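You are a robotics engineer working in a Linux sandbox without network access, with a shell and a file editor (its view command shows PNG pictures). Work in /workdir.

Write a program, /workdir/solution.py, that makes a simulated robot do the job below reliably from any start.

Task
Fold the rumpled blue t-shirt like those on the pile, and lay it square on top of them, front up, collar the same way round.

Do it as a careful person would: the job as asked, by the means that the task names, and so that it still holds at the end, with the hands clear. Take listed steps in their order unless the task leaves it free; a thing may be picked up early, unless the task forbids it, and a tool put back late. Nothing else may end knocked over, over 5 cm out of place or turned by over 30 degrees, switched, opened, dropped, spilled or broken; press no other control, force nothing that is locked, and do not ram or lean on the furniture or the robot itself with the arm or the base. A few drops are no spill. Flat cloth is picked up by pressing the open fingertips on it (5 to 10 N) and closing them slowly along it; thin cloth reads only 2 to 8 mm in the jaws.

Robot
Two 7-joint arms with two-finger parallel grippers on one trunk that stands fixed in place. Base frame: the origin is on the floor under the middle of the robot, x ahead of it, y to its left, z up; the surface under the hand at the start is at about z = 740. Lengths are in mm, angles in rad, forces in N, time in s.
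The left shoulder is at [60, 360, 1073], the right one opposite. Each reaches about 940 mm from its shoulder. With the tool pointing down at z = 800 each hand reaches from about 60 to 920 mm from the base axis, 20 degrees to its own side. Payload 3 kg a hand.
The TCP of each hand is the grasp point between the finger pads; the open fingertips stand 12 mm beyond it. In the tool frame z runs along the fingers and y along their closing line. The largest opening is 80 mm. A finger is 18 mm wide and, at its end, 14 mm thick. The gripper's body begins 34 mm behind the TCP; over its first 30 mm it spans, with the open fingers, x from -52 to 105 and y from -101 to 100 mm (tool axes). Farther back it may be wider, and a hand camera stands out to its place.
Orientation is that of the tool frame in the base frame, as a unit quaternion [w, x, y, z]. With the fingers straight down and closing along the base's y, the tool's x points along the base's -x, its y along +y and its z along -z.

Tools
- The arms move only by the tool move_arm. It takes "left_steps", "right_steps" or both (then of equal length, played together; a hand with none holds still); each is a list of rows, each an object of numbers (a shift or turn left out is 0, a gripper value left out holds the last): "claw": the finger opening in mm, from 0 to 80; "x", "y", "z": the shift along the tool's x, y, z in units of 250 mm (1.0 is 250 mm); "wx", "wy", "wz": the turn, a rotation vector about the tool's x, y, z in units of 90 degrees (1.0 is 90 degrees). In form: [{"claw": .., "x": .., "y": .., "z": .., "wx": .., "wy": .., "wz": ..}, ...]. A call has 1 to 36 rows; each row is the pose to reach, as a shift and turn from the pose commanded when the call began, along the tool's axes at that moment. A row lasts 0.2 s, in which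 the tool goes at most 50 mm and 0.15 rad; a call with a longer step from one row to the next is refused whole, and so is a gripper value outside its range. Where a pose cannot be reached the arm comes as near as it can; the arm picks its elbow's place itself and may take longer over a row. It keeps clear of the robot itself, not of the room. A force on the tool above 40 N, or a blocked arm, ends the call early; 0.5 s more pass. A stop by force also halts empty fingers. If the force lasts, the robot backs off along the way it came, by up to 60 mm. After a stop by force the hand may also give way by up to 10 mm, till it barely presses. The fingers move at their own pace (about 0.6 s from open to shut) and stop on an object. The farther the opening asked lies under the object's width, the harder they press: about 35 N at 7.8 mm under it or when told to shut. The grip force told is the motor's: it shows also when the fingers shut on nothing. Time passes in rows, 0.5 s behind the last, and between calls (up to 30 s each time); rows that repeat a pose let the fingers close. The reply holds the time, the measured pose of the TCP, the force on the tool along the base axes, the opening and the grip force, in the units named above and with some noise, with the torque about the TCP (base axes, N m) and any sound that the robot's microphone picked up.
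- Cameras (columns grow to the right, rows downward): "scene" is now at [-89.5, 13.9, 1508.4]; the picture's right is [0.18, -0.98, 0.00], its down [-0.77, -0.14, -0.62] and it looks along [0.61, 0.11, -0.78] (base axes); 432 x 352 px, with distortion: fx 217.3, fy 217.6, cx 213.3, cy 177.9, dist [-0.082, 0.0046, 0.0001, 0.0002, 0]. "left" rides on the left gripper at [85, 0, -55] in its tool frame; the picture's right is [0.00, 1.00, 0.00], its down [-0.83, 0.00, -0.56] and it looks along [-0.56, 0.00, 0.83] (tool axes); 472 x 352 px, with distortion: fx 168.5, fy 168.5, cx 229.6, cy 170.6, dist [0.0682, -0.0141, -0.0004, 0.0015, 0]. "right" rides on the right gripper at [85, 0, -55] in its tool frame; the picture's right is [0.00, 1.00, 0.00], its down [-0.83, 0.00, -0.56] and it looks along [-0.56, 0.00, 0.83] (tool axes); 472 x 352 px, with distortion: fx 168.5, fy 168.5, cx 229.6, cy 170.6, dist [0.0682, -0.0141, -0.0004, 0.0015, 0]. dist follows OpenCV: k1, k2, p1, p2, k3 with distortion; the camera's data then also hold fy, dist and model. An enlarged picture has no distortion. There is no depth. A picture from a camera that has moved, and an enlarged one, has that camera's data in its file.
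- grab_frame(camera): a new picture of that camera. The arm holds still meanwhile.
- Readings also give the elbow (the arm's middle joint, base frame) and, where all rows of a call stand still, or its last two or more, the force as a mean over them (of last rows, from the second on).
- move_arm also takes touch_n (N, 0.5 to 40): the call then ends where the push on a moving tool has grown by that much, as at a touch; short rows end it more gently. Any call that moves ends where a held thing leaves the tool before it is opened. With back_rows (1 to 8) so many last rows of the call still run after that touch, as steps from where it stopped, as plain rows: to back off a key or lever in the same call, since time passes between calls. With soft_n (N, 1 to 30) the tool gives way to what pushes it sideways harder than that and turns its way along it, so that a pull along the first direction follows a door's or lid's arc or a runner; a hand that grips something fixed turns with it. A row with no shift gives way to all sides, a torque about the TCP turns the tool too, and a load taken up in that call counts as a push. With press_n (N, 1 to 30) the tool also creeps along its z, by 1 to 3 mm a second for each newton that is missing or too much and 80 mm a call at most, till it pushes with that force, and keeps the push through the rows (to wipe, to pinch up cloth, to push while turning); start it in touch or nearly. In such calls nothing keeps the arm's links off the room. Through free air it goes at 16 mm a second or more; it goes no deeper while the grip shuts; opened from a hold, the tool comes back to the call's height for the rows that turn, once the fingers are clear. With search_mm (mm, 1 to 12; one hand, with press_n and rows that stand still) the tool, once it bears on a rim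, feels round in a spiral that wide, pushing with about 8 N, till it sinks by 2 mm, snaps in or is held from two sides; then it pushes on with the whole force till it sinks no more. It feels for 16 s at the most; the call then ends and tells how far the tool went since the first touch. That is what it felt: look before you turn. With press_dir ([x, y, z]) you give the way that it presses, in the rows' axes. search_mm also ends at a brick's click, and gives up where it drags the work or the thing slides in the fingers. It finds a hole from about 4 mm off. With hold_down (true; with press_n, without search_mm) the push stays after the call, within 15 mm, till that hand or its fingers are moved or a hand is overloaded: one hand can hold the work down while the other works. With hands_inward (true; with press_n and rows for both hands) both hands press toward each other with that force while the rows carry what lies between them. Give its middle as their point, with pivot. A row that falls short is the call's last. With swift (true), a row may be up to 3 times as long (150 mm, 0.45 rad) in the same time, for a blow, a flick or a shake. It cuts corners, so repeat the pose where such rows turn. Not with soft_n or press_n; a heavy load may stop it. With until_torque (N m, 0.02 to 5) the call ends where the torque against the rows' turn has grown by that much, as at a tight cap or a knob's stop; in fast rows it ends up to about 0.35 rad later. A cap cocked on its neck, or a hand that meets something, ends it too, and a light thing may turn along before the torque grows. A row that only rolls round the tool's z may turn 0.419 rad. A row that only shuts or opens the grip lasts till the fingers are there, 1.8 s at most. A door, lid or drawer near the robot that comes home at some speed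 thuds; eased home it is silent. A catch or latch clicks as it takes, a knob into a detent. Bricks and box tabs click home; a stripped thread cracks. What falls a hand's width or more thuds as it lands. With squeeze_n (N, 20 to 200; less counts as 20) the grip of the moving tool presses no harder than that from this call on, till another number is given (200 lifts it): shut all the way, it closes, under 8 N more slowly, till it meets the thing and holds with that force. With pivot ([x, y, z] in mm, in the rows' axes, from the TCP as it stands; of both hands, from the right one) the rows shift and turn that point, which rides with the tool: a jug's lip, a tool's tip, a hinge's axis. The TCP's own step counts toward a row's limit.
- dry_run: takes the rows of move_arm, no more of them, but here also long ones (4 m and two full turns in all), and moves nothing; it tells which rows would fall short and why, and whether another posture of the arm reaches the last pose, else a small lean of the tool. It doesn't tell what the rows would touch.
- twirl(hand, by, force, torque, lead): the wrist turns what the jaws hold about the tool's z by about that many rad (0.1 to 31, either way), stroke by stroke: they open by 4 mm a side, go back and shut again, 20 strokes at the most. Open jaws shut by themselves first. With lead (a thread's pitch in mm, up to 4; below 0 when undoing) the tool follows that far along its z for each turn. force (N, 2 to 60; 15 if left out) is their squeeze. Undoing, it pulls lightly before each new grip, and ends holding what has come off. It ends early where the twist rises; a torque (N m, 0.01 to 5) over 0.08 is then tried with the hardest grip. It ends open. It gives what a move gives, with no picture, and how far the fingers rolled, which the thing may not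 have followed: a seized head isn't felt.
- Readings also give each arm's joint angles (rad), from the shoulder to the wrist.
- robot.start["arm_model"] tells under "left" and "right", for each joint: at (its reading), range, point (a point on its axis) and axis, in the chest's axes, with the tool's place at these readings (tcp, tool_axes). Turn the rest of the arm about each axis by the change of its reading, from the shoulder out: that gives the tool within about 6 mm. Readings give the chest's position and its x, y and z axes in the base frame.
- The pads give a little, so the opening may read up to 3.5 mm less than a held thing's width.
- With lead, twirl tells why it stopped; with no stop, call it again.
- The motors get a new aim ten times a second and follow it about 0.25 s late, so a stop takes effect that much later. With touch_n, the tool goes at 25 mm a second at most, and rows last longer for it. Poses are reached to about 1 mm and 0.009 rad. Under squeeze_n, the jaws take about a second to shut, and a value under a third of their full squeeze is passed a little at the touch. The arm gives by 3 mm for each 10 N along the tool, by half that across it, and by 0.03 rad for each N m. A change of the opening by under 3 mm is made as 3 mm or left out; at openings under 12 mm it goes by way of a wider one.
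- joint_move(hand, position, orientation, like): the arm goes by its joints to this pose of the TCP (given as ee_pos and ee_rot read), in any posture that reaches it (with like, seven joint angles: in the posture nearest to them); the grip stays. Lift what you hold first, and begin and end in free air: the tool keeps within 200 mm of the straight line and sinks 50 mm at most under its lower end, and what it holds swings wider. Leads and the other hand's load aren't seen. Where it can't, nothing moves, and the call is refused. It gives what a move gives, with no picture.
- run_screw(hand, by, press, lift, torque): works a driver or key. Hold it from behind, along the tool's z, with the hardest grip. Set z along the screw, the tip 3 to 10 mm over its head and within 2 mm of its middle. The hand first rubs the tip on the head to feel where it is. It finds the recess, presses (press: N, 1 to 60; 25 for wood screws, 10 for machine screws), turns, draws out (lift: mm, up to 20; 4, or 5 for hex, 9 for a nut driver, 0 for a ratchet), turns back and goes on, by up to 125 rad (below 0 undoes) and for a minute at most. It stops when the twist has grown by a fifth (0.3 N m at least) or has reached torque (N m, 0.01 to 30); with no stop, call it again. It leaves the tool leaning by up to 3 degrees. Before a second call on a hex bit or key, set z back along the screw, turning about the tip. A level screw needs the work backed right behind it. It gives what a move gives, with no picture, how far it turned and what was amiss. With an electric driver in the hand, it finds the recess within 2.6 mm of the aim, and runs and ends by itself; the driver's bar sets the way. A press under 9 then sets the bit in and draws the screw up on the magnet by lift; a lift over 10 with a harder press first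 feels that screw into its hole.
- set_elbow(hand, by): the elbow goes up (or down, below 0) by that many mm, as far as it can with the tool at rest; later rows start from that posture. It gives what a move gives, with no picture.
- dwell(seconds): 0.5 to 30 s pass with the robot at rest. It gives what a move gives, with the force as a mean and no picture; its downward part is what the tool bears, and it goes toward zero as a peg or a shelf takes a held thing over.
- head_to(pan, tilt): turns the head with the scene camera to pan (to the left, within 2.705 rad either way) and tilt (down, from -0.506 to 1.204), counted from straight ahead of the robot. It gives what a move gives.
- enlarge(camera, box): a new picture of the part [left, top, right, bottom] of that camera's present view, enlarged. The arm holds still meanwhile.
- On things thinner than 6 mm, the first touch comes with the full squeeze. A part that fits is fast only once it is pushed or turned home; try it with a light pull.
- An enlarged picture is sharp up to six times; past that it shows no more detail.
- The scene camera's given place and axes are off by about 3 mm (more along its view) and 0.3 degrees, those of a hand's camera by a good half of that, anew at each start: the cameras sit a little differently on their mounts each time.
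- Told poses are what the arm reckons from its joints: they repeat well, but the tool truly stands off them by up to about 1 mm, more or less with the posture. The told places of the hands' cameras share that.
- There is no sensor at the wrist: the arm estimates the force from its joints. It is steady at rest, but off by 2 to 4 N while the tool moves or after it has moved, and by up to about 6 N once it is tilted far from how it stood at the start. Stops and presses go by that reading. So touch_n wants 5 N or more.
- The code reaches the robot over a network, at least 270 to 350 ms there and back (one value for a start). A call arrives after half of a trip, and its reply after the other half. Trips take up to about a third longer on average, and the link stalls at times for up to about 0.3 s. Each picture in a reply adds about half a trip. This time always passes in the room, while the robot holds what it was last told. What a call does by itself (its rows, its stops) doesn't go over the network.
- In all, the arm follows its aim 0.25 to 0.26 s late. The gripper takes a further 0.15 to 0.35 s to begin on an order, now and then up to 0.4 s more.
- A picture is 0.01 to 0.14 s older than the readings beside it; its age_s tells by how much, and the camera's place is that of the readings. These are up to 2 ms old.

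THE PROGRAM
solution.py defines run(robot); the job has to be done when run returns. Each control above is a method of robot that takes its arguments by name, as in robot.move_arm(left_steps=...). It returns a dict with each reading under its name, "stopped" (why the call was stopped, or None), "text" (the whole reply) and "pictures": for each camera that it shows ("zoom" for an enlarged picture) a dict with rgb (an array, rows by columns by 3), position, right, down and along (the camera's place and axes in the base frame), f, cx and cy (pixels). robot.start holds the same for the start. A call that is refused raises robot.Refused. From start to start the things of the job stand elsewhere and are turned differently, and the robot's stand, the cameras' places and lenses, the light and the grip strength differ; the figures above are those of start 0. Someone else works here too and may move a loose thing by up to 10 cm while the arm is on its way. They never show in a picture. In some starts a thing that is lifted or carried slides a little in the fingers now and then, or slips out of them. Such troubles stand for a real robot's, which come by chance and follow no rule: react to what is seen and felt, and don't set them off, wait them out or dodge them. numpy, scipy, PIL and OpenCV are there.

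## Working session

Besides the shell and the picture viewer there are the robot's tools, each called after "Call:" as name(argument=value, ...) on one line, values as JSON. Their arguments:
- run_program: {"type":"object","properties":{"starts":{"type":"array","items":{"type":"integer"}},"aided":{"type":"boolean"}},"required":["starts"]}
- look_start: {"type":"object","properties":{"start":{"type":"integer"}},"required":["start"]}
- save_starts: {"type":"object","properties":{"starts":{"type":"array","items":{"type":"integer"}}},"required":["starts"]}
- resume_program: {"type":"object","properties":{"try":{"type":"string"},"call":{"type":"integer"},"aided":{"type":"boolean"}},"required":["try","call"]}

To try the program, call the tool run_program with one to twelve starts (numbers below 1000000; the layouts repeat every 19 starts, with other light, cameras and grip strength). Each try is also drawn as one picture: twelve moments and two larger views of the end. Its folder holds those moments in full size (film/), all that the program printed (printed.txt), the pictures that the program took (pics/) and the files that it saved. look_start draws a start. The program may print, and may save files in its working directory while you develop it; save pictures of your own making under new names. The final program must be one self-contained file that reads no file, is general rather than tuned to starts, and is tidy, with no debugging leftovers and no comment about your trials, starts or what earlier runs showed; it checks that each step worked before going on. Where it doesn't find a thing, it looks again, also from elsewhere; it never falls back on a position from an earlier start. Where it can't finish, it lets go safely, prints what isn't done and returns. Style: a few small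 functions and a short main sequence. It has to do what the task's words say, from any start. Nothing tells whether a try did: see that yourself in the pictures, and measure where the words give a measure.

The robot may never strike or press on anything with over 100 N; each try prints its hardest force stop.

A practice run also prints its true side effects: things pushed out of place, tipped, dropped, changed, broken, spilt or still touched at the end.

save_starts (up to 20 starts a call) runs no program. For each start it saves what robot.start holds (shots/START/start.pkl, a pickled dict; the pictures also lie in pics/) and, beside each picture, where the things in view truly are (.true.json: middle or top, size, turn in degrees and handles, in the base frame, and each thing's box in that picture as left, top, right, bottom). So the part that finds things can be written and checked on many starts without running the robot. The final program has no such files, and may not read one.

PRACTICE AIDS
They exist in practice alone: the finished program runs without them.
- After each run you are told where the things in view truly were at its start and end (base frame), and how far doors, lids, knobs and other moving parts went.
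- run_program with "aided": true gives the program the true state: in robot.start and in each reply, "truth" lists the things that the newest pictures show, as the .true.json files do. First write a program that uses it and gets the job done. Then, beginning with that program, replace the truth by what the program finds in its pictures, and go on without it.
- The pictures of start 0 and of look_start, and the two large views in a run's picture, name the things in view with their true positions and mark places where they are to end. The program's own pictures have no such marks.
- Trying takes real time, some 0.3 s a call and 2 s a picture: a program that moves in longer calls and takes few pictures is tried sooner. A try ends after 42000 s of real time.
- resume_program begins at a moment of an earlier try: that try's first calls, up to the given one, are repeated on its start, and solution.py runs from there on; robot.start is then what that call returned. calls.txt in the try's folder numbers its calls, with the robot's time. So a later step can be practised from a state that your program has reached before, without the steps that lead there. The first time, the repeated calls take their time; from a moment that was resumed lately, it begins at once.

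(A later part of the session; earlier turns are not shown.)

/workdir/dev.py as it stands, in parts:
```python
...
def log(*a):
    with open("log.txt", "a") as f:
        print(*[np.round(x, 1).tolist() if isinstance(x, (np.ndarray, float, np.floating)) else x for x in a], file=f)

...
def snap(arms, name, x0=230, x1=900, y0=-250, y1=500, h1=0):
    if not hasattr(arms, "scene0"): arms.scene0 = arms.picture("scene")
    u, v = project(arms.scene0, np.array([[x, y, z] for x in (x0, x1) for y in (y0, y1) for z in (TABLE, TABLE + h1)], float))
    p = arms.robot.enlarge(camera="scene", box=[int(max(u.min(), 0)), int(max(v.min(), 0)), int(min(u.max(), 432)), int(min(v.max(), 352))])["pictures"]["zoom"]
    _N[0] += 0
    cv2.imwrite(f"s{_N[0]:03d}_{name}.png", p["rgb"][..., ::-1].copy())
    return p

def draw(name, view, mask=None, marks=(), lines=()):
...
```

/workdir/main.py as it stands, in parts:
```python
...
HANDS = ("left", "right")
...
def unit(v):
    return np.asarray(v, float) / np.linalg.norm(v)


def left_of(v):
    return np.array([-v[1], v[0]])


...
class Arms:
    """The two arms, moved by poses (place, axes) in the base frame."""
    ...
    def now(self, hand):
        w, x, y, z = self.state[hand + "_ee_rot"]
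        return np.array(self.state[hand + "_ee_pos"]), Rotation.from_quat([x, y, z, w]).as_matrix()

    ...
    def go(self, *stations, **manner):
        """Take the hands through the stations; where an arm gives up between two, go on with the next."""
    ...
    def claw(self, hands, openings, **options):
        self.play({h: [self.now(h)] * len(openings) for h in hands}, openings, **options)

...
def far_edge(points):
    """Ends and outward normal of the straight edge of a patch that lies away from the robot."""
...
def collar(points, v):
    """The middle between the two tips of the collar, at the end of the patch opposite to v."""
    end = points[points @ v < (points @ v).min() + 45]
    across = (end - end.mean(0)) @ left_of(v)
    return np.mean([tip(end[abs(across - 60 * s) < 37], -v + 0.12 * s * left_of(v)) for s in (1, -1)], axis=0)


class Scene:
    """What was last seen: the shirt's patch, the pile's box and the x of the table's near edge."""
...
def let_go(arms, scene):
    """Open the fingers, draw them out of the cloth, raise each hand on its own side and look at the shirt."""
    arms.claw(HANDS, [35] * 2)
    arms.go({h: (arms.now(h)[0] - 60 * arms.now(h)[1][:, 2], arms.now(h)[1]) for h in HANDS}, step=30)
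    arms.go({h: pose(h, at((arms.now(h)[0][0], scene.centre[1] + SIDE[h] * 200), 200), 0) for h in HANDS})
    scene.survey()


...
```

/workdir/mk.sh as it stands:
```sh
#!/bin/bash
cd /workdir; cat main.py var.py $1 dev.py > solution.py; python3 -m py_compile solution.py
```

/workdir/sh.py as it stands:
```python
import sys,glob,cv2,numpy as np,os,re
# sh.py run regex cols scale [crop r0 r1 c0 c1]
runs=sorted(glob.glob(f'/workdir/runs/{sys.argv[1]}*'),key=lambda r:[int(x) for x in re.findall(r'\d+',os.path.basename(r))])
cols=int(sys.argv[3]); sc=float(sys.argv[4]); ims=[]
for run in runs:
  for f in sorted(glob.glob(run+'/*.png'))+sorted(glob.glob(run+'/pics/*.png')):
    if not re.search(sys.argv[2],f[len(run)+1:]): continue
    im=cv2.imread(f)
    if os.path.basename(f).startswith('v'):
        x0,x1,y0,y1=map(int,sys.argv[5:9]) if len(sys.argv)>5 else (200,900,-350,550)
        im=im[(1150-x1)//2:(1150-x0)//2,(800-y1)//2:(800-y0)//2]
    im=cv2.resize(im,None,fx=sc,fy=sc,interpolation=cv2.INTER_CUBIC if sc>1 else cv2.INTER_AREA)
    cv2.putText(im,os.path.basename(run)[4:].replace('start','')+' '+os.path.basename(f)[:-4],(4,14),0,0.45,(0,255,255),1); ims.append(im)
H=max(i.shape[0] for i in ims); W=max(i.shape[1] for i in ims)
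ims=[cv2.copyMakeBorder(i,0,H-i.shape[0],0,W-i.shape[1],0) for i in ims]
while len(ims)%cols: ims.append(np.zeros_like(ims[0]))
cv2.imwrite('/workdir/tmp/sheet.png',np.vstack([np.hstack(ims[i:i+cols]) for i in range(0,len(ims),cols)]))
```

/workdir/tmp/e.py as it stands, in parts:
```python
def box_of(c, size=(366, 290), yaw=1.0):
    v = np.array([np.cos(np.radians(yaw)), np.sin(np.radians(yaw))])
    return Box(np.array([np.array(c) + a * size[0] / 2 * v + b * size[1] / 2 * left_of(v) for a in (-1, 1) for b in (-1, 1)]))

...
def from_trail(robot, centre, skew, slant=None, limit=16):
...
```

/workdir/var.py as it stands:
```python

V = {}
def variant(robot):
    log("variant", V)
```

View /workdir/tmp/out.png

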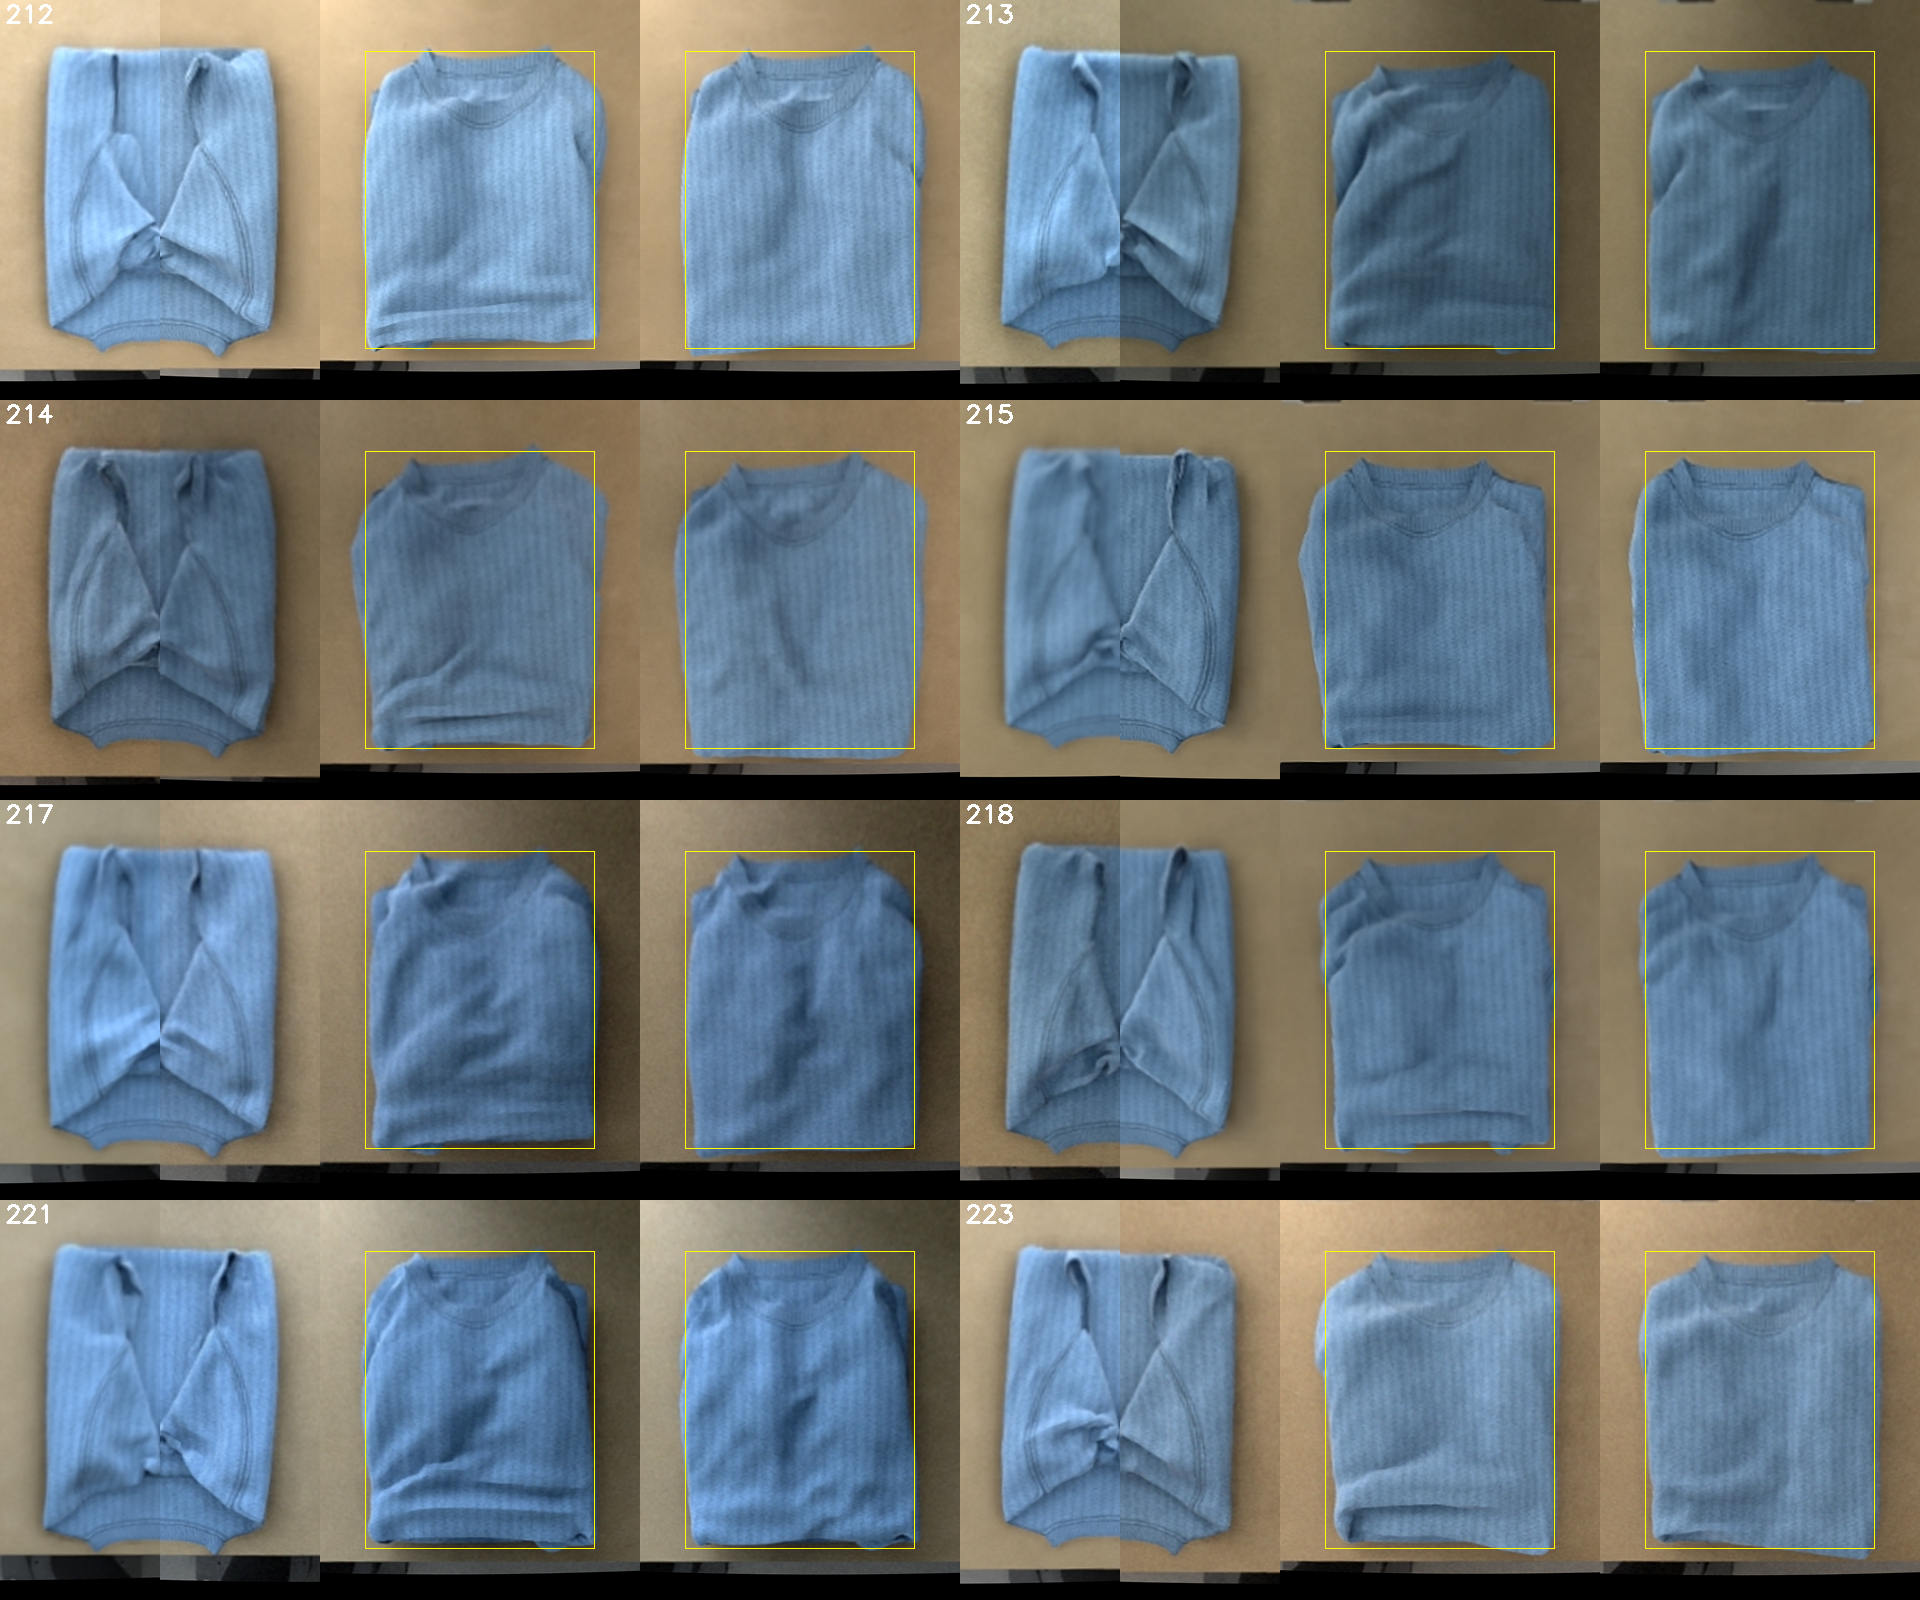

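```bash
cd /workdir && cat > ex/base71.py <<'EOF'

def from_clamp(robot, centre, skew, length, trail):
    arms = Arms(robot)
    arms.state = robot.dwell(seconds=0.5)
    tips = {h: arms.now(h)[0] + 12 * arms.now(h)[1][:, 2] for h in HANDS}
    mid = (tips["left"] + tips["right"]) / 2; v = -left_of(unit((tips["left"] - tips["right"])[:2]))
    half = np.linalg.norm(tips["left"] - tips["right"]) / 2 + 3; grip = mid[:2] - 19 * v
    held = partial(packet_held, half)
    def hanging(x, lift):
        return held(np.array([x, grip[1]]), length + lift, v, 20)
    rise = [held(grip - x * v, z, v, lean) for x, z, lean in ((15, 70, -20), (110, 250, -10), (70, length + 70, 0))]
    if trail:
        arms.go(*rise, hanging(750, 60), hanging(750, trail[0]), step=42, ease=True)
        arms.go(hanging(700, trail[1]), hanging(620, trail[1]), hanging(600, 90), step=35)
    else:
        arms.go(*rise, hanging(600, 90), step=42, ease=True, rest=1)
    snap(arms, "hang", 540, 660, grip[1] - 190, grip[1] + 190, 440)
    return from_trail(robot, centre, skew)
EOF
cat > ex/e73.py <<'EOF'

def run(robot):
    from_clamp(robot, (519, -484), -10.8, 334.6, None)
EOF
cat ex/base62.py ex/base70.py ex/base71.py ex/e73.py > tmp/e.py; ./mk.sh tmp/e.py
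```

```text
(no output)
```

Call:
resume_program(try="066_start222", call=64, aided=true)

```text
start 222: the program ran to its end; ended at 171 s after 18 calls; force stops 0; side effects: none; picture: runs/072_start222/film.png
truly, at the start (base frame, mm): blue t-shirt middle [622.0, -20.0, 751.0], its own corners (two of the hem, then the upper outer ends) [[361.0, 193.0, 742.0], [395.0, -247.0, 741.0], [778.0, -268.0, 763.0], [750.0, 222.0, 741.0]], the middle of its top edge [781.0, -23.0, 742.0], 56% lying open; folded blue t-shirt middle [524.0, -484.0, 769.0], turned -89.0 degrees; folded blue t-shirt middle [541.0, -479.0, 749.0], turned -91.0 degrees
truly, at the end (base frame, mm): blue t-shirt middle [509.0, -475.0, 794.0], its own corners (two of the hem, then the upper outer ends) [[532.0, -415.0, 780.0], [588.0, -517.0, 781.0], [544.0, -491.0, 780.0], [548.0, -375.0, 780.0]], the middle of its top edge [712.0, -490.0, 775.0], 29% lying open; folded blue t-shirt middle [524.0, -484.0, 769.0], turned -89.0 degrees; folded blue t-shirt middle [541.0, -479.0, 749.0], turned -91.0 degrees
```

```bash
cd /workdir && sed -i 's/None)/(22, -15))/' ex/e73.py; cat ex/base62.py ex/base70.py ex/base71.py ex/e73.py > tmp/e.py; ./mk.sh tmp/e.py
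```

```text
(no output)
```

Call:
resume_program(try="066_start222", call=64, aided=true)

```text
start 222: the program ran to its end; ended at 174 s after 19 calls; force stops 0; side effects: none; picture: runs/073_start222/film.png
truly, at the start (base frame, mm): blue t-shirt middle [622.0, -20.0, 751.0], its own corners (two of the hem, then the upper outer ends) [[361.0, 193.0, 742.0], [395.0, -247.0, 741.0], [778.0, -268.0, 763.0], [750.0, 222.0, 741.0]], the middle of its top edge [781.0, -23.0, 742.0], 56% lying open; folded blue t-shirt middle [524.0, -484.0, 769.0], turned -89.0 degrees; folded blue t-shirt middle [541.0, -479.0, 749.0], turned -91.0 degrees
truly, at the end (base frame, mm): blue t-shirt middle [508.0, -476.0, 795.0], its own corners (two of the hem, then the upper outer ends) [[537.0, -415.0, 780.0], [595.0, -518.0, 784.0], [552.0, -549.0, 780.0], [551.0, -381.0, 780.0]], the middle of its top edge [713.0, -490.0, 776.0], 29% lying open; folded blue t-shirt middle [524.0, -484.0, 769.0], turned -89.0 degrees; folded blue t-shirt middle [541.0, -479.0, 749.0], turned -91.0 degrees
```

```bash
cd /workdir && cat runs/07[23]*/log.txt | grep "truth\|length" | sed -E 's/truth.*(neck: [^]]*\]).*/\1/' | cut -c1-60; python3 sh.py '07[23]' '^[sv]0' 4 1.1 280 780 -700 -250
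```

```text
   neck: [613, 71, 818]
   neck: [614, 72, 818]
length 334.4 half 96.6 slant 6 [51.9, 45.8, 39.7, 33.5, 27.3
   neck: [718, -491, 801]
   neck: [717, -492, 801]
   neck: [712, -490, 775]
   neck: [634, 74, 816]
   neck: [621, 74, 815]
length 334.6 half 97.0 slant 6 [51.6, 45.6, 39.4, 33.3, 27.0
   neck: [723, -485, 798]
   neck: [721, -485, 797]
   neck: [713, -490, 776]
```

View /workdir/tmp/sheet.png

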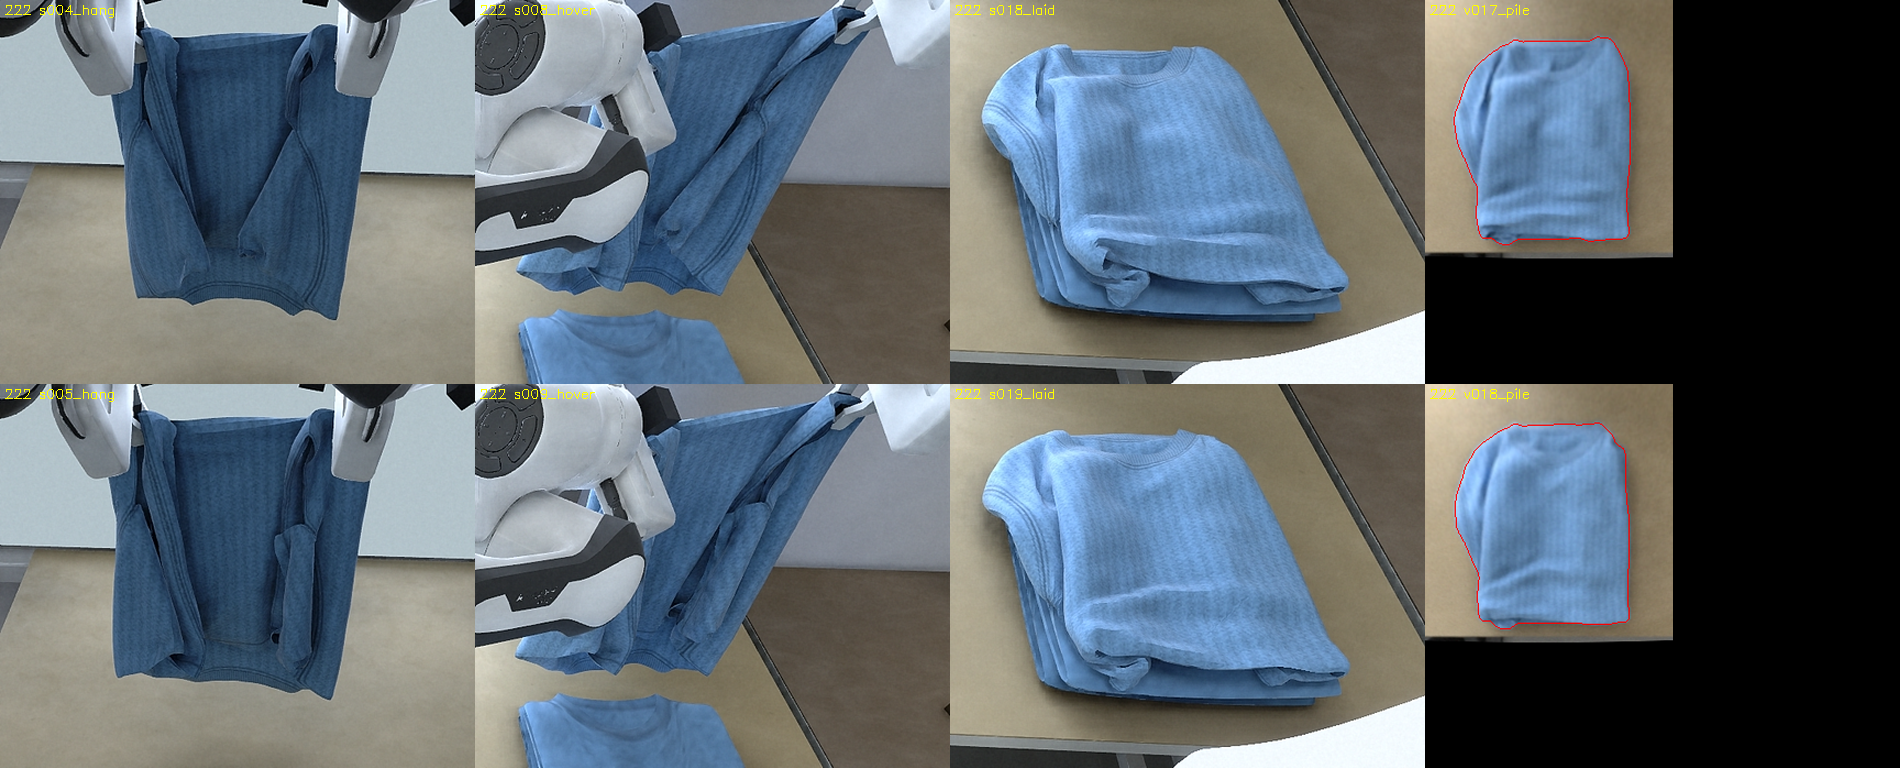

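```bash
cd /workdir && sed -n 22,56p runs/066_start222/calls.txt | tr '\n' ';'; echo; sed -n 22,56p runs/066_start216/calls.txt | tr '\n' ';'; grep -n "" runs/060_start13/log.txt | grep -v truth | sed -n 28,50p | cut -c1-150
```

```text
22 42.4 s grab_frame;23 45.3 s move_arm;24 48.2 s move_arm;25 48.6 s grab_frame;26 49.2 s grab_frame;27 51.3 s move_arm;28 55.5 s move_arm;29 57.2 s move_arm;30 61.7 s move_arm;31 63.4 s move_arm;32 65.0 s move_arm;33 66.3 s move_arm;34 67.7 s move_arm;35 70.0 s move_arm;36 72.2 s move_arm;37 74.9 s joint_move;38 75.3 s grab_frame;39 75.9 s grab_frame;40 78.8 s move_arm;41 81.8 s move_arm;42 82.2 s grab_frame;43 82.9 s grab_frame;44 85.0 s move_arm;45 89.0 s move_arm;46 90.8 s move_arm;47 95.5 s move_arm;48 97.4 s move_arm;49 99.1 s move_arm;50 100.4 s move_arm;51 101.9 s move_arm;52 104.3 s move_arm;53 106.4 s move_arm;54 110.7 s joint_move;55 111.1 s grab_frame;56 111.7 s grab_frame;
22 42.1 s grab_frame;23 44.9 s move_arm;24 47.7 s move_arm;25 48.2 s grab_frame;26 48.8 s grab_frame;27 50.9 s move_arm;28 54.8 s move_arm;29 56.4 s move_arm;30 60.9 s move_arm;31 67.0 s move_arm;32 68.8 s move_arm;33 70.0 s move_arm;34 71.6 s move_arm;35 74.1 s move_arm;36 76.4 s move_arm;37 79.5 s joint_move;38 80.0 s grab_frame;39 80.6 s grab_frame;40 83.6 s move_arm;41 86.7 s move_arm;42 87.0 s grab_frame;43 87.7 s grab_frame;44 89.9 s move_arm;45 94.0 s move_arm;46 95.6 s move_arm;47 100.3 s move_arm;48 102.0 s move_arm;49 103.8 s move_arm;50 105.1 s move_arm;51 106.6 s move_arm;52 109.1 s move_arm;53 111.3 s move_arm;54 115.7 s joint_move;55 116.0 s grab_frame;56 116.7 s grab_frame;31:#28 move_arm t=50.9/595 l[677,303,756] F9.5 o2.5 q[-0.0,0.7,0.1,1.9,-0.1,0.5,0.1] r[444,349,758] F6.3 o4.5 q[0.9,1.2,0.2,1.2,-0.5,0.5,0.5]
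32:#29 move_arm t=52.5/631 l[676,304,764] F-0.4 o2.5 q[-0.0,0.7,0.1,1.9,-0.1,0.5,0.1] r[443,350,764] F-2.3 o4.5 q[0.9,1.1,0.2,1.2,-0.5,0.5,0.5]
33:#30 move_arm t=56.8/814 l[668,145,774] F1.1 o2.5 q[0.2,0.7,0.1,1.8,-0.1,0.6,0.4] r[431,96,776] F1.6 o4.2 q[1.5,0.8,-0.6,2.0,0.1,0.6,1.9]
34:#31 move_arm t=62.9/922 l[669,146,773] F-0.3 o35.5 q[0.2,0.7,0.1,1.8,-0.1,0.6,0.4] r[432,96,775] F0.7 o35.2 q[1.5,0.8,-0.6,2.0,0.1,0.6,1.9]
35:#32 move_arm t=64.5/942 l[668,121,873] F-0.5 o35.5 q[0.2,0.6,0.1,1.8,-0.1,0.8,0.4] r[432,96,775] F0.6 o35.2 q[1.5,0.8,-0.6,2.0,0.1,0.6,1.9]
36:#33 move_arm t=65.7/957 l[668,121,872] F-0.3 o35.5 q[0.2,0.6,0.1,1.8,-0.1,0.8,0.4] r[432,96,775] F0.6 o35.2 q[1.5,0.8,-0.6,2.0,0.1,0.6,1.9]
37:#34 move_arm t=67.1/975 l[668,121,932] F-0.4 o35.5 q[0.2,0.5,0.2,1.8,-0.1,0.9,0.4] r[418,111,832] F0.4 o35.2 q[1.6,0.6,-0.6,2.0,0.0,0.7,1.9]
38:#35 move_arm t=69.6/976 l[668,269,952] F-0.3 o35.5 q[0.1,0.3,0.1,1.9,-0.0,0.9,0.2] r[418,-131,950] F-1.7 o35.2 q[1.3,-0.2,-0.8,2.6,-0.3,0.7,0.8]
39:#36 move_arm t=71.6/977 l[553,270,1125] F-0.6 o35.5 q[0.1,-0.0,0.1,1.9,0.0,1.5,0.2] r[555,-129,1125] F-0.1 o35.2 q[1.2,0.2,-0.9,1.7,0.2,1.5,0.3]
40:#37 joint_move t=74.3/979 l[554,271,1125] F-0.4 o35.5 q[0.1,-0.0,0.1,1.9,0.0,1.5,0.2] r[556,-129,1126] F-1.4 o35.2 q[0.4,0.1,-0.0,1.7,0.1,1.5,0.4]
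42:excess left -8.9
43:right length 379.8 v -1.4 neck [316.4, 76.5] ends [130.1, -235.1] out [142.4, 309.5]
44:cuff 14.0
45:#40 move_arm t=78.1/981 l[431,138,954] F-1.6 o35.5 q[0.5,-0.2,0.1,2.8,0.5,0.3,-0.8] r[665,-158,901] F-2.3 o35.2 q[0.4,0.5,-0.0,1.9,0.0,0.8,0.3]
46:#41 move_arm t=80.9/983 l[439,-219,865] F-1.1 o42.5 q[0.9,0.6,0.1,1.9,-0.2,0.3,0.3] r[665,-157,862] F-0.7 o42.2 q[0.4,0.5,-0.0,1.9,0.0,0.7,0.3]
47:wrong right 0 0
48:wrong left 0 0
49:#44 move_arm t=83.8/990 l[439,-221,764] F-0.6 o42.5 q[1.0,0.8,0.0,1.8,-0.2,0.1,0.3] r[665,-157,762] F0.9 o42.2 q[0.3,0.7,-0.0,1.8,0.0,0.6,0.3]
50:#45 move_arm t=87.8/1054 l[444,-224,757] F8.9 o3.4 q[1.0,0.8,0.0,1.8,-0.2,0.2,0.3] r[666,-155,756] F8.0 o2.4 q[0.3,0.8,-0.0,1.8,0.0,0.6,0.3]
51:#46 move_arm t=89.4/1082 l[442,-224,763] F-1.3 o3.3 q[1.0,0.8,0.0,1.8,-0.2,0.2,0.3] r[665,-156,763] F-1.0 o2.3 q[0.3,0.7,-0.0,1.8,0.0,0.6,0.3]
52:#47 move_arm t=94.2/1175 l[442,68,777] F-0.3 o3.3 q[1.7,0.7,-0.8,2.4,0.5,0.4,1.4] r[665,-23,773] F0.7 o2.3 q[0.5,0.9,-0.0,1.6,0.0,0.7,0.5]
53:#48 move_arm t=100.2/1273 l[443,68,777] F-0.7 o35.3 q[1.7,0.7,-0.8,2.4,0.5,0.4,1.3] r[665,-24,773] F-0.3 o35.3 q[0.5,0.9,-0.0,1.6,0.0,0.7,0.5]
54:#49 move_arm t=101.8/1299 l[443,68,777] F-0.8 o35.3 q[1.7,0.7,-0.8,2.4,0.5,0.4,1.3] r[666,1,873] F-0.2 o35.3 q[0.5,0.7,-0.0,1.6,0.0,0.9,0.6]
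```

```bash
cd /workdir && cat > ex/e74.py <<'EOF'

def run(robot):
    arms = Arms(robot); scene = Scene(arms)
    arms.state = robot.dwell(seconds=0.5)
    side = "left"; out = np.array([0, 1.0])
    def Z(n):
        cv2.imwrite(f"z{_N[0]:03d}_{n}.png", arms.robot.enlarge(camera=side, box=[90, 110, 370, 320])["pictures"]["zoom"]["rgb"][..., ::-1])
    p0, r0 = arms.now(side)
    S_ = lambda x, z: {side: (p0 + [*(-x * out), z], r0)}
    Z("held")
    arms.claw(HANDS, [35] * 2); Z("open")
    arms.go(S_(20, -2), step=12); Z("w20")
    arms.go(S_(40, -2), step=12); Z("w40")
    arms.go(S_(55, -2), step=12); Z("w55")
    arms.go(S_(45, 10), S_(35, 30), step=12); Z("back")
    arms.go(S_(35, 100), step=30); Z("up")
    scene.centre = np.array([490, 70.0]); scene.pile = box_of((519, -484))
    let_go(arms, scene)
    draw("after", scene.view)
    ends, v = far_edge(scene.shirt); log("ends", np.array([(ends[h] - collar(scene.shirt, v)) @ left_of(v) for h in HANDS]))
EOF
cat ex/base62.py ex/e74.py > tmp/e.py; ./mk.sh tmp/e.py
```

```text
(no output)
```

Call:
resume_program(try="066_start222", call=30, aided=true)

```text
start 222: the program ran to its end; ended at 89 s after 21 calls; force stops 0; side effects: none; picture: runs/074_start222/film.png
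truly, at the start (base frame, mm): blue t-shirt middle [622.0, -20.0, 751.0], its own corners (two of the hem, then the upper outer ends) [[361.0, 193.0, 742.0], [395.0, -247.0, 741.0], [778.0, -268.0, 763.0], [750.0, 222.0, 741.0]], the middle of its top edge [781.0, -23.0, 742.0], 56% lying open; folded blue t-shirt middle [524.0, -484.0, 769.0], turned -89.0 degrees; folded blue t-shirt middle [541.0, -479.0, 749.0], turned -91.0 degrees
truly, at the end (base frame, mm): blue t-shirt middle [530.0, 39.0, 751.0], its own corners (two of the hem, then the upper outer ends) [[458.0, 149.0, 752.0], [441.0, -161.0, 746.0], [443.0, -199.0, 762.0], [440.0, 112.0, 754.0]], the middle of its top edge [333.0, 72.0, 742.0], 41% lying open
```

```bash
cd /workdir && cat runs/074*/log.txt | grep -v "truth" | cut -c1-100; python3 sh.py '074' '^[zv]0' 4 1.0 280 780 -300 300
```

```text
#1 dwell t=63.0/333 l[672,155,773] F2.9 o3.7 q[0.2,0.7,0.1,1.8,-0.1,0.6,0.4] r[432,100,777] F2.4 o5.
#3 move_arm t=65.4/356 l[672,155,772] F2.0 o34.8 q[0.2,0.7,0.1,1.8,-0.1,0.6,0.4] r[432,100,776] F1.6
#5 move_arm t=67.2/375 l[672,136,771] F-0.8 o35.0 q[0.3,0.8,0.1,1.8,-0.1,0.6,0.4] r[432,100,776] F1.
#7 move_arm t=69.1/393 l[673,115,772] F-0.8 o34.8 q[0.3,0.8,0.1,1.7,-0.1,0.6,0.5] r[432,100,776] F1.
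#9 move_arm t=71.0/410 l[672,100,771] F0.0 o35.0 q[0.3,0.8,0.1,1.7,-0.1,0.6,0.5] r[432,100,776] F1.7
#11 move_arm t=73.2/430 l[672,120,804] F0.7 o34.8 q[0.3,0.7,0.1,1.8,-0.1,0.7,0.4] r[432,100,776] F1.
#13 move_arm t=75.3/447 l[672,120,873] F-1.8 o34.8 q[0.3,0.6,0.1,1.8,-0.1,0.8,0.4] r[432,100,776] F1
#15 move_arm t=77.3/463 l[672,120,873] F-1.4 o34.8 q[0.3,0.6,0.1,1.8,-0.1,0.8,0.4] r[432,100,776] F1
#16 move_arm t=78.8/474 l[673,120,933] F-0.7 o34.8 q[0.3,0.5,0.1,1.8,-0.1,0.9,0.4] r[418,115,832] F1
#17 move_arm t=81.8/476 l[673,270,953] F-0.7 o34.8 q[0.1,0.3,0.1,1.9,-0.0,0.9,0.2] r[417,-129,952] F
#18 move_arm t=84.7/477 l[558,270,1124] F-1.7 o34.8 q[0.1,0.0,0.1,1.9,0.0,1.5,0.2] r[558,-131,1125] 
#19 joint_move t=87.3/478 l[558,270,1124] F-2.7 o34.8 q[0.1,0.0,0.1,1.9,0.0,1.5,0.2] r[558,-131,1125
ends [126.6, -235.5]
```

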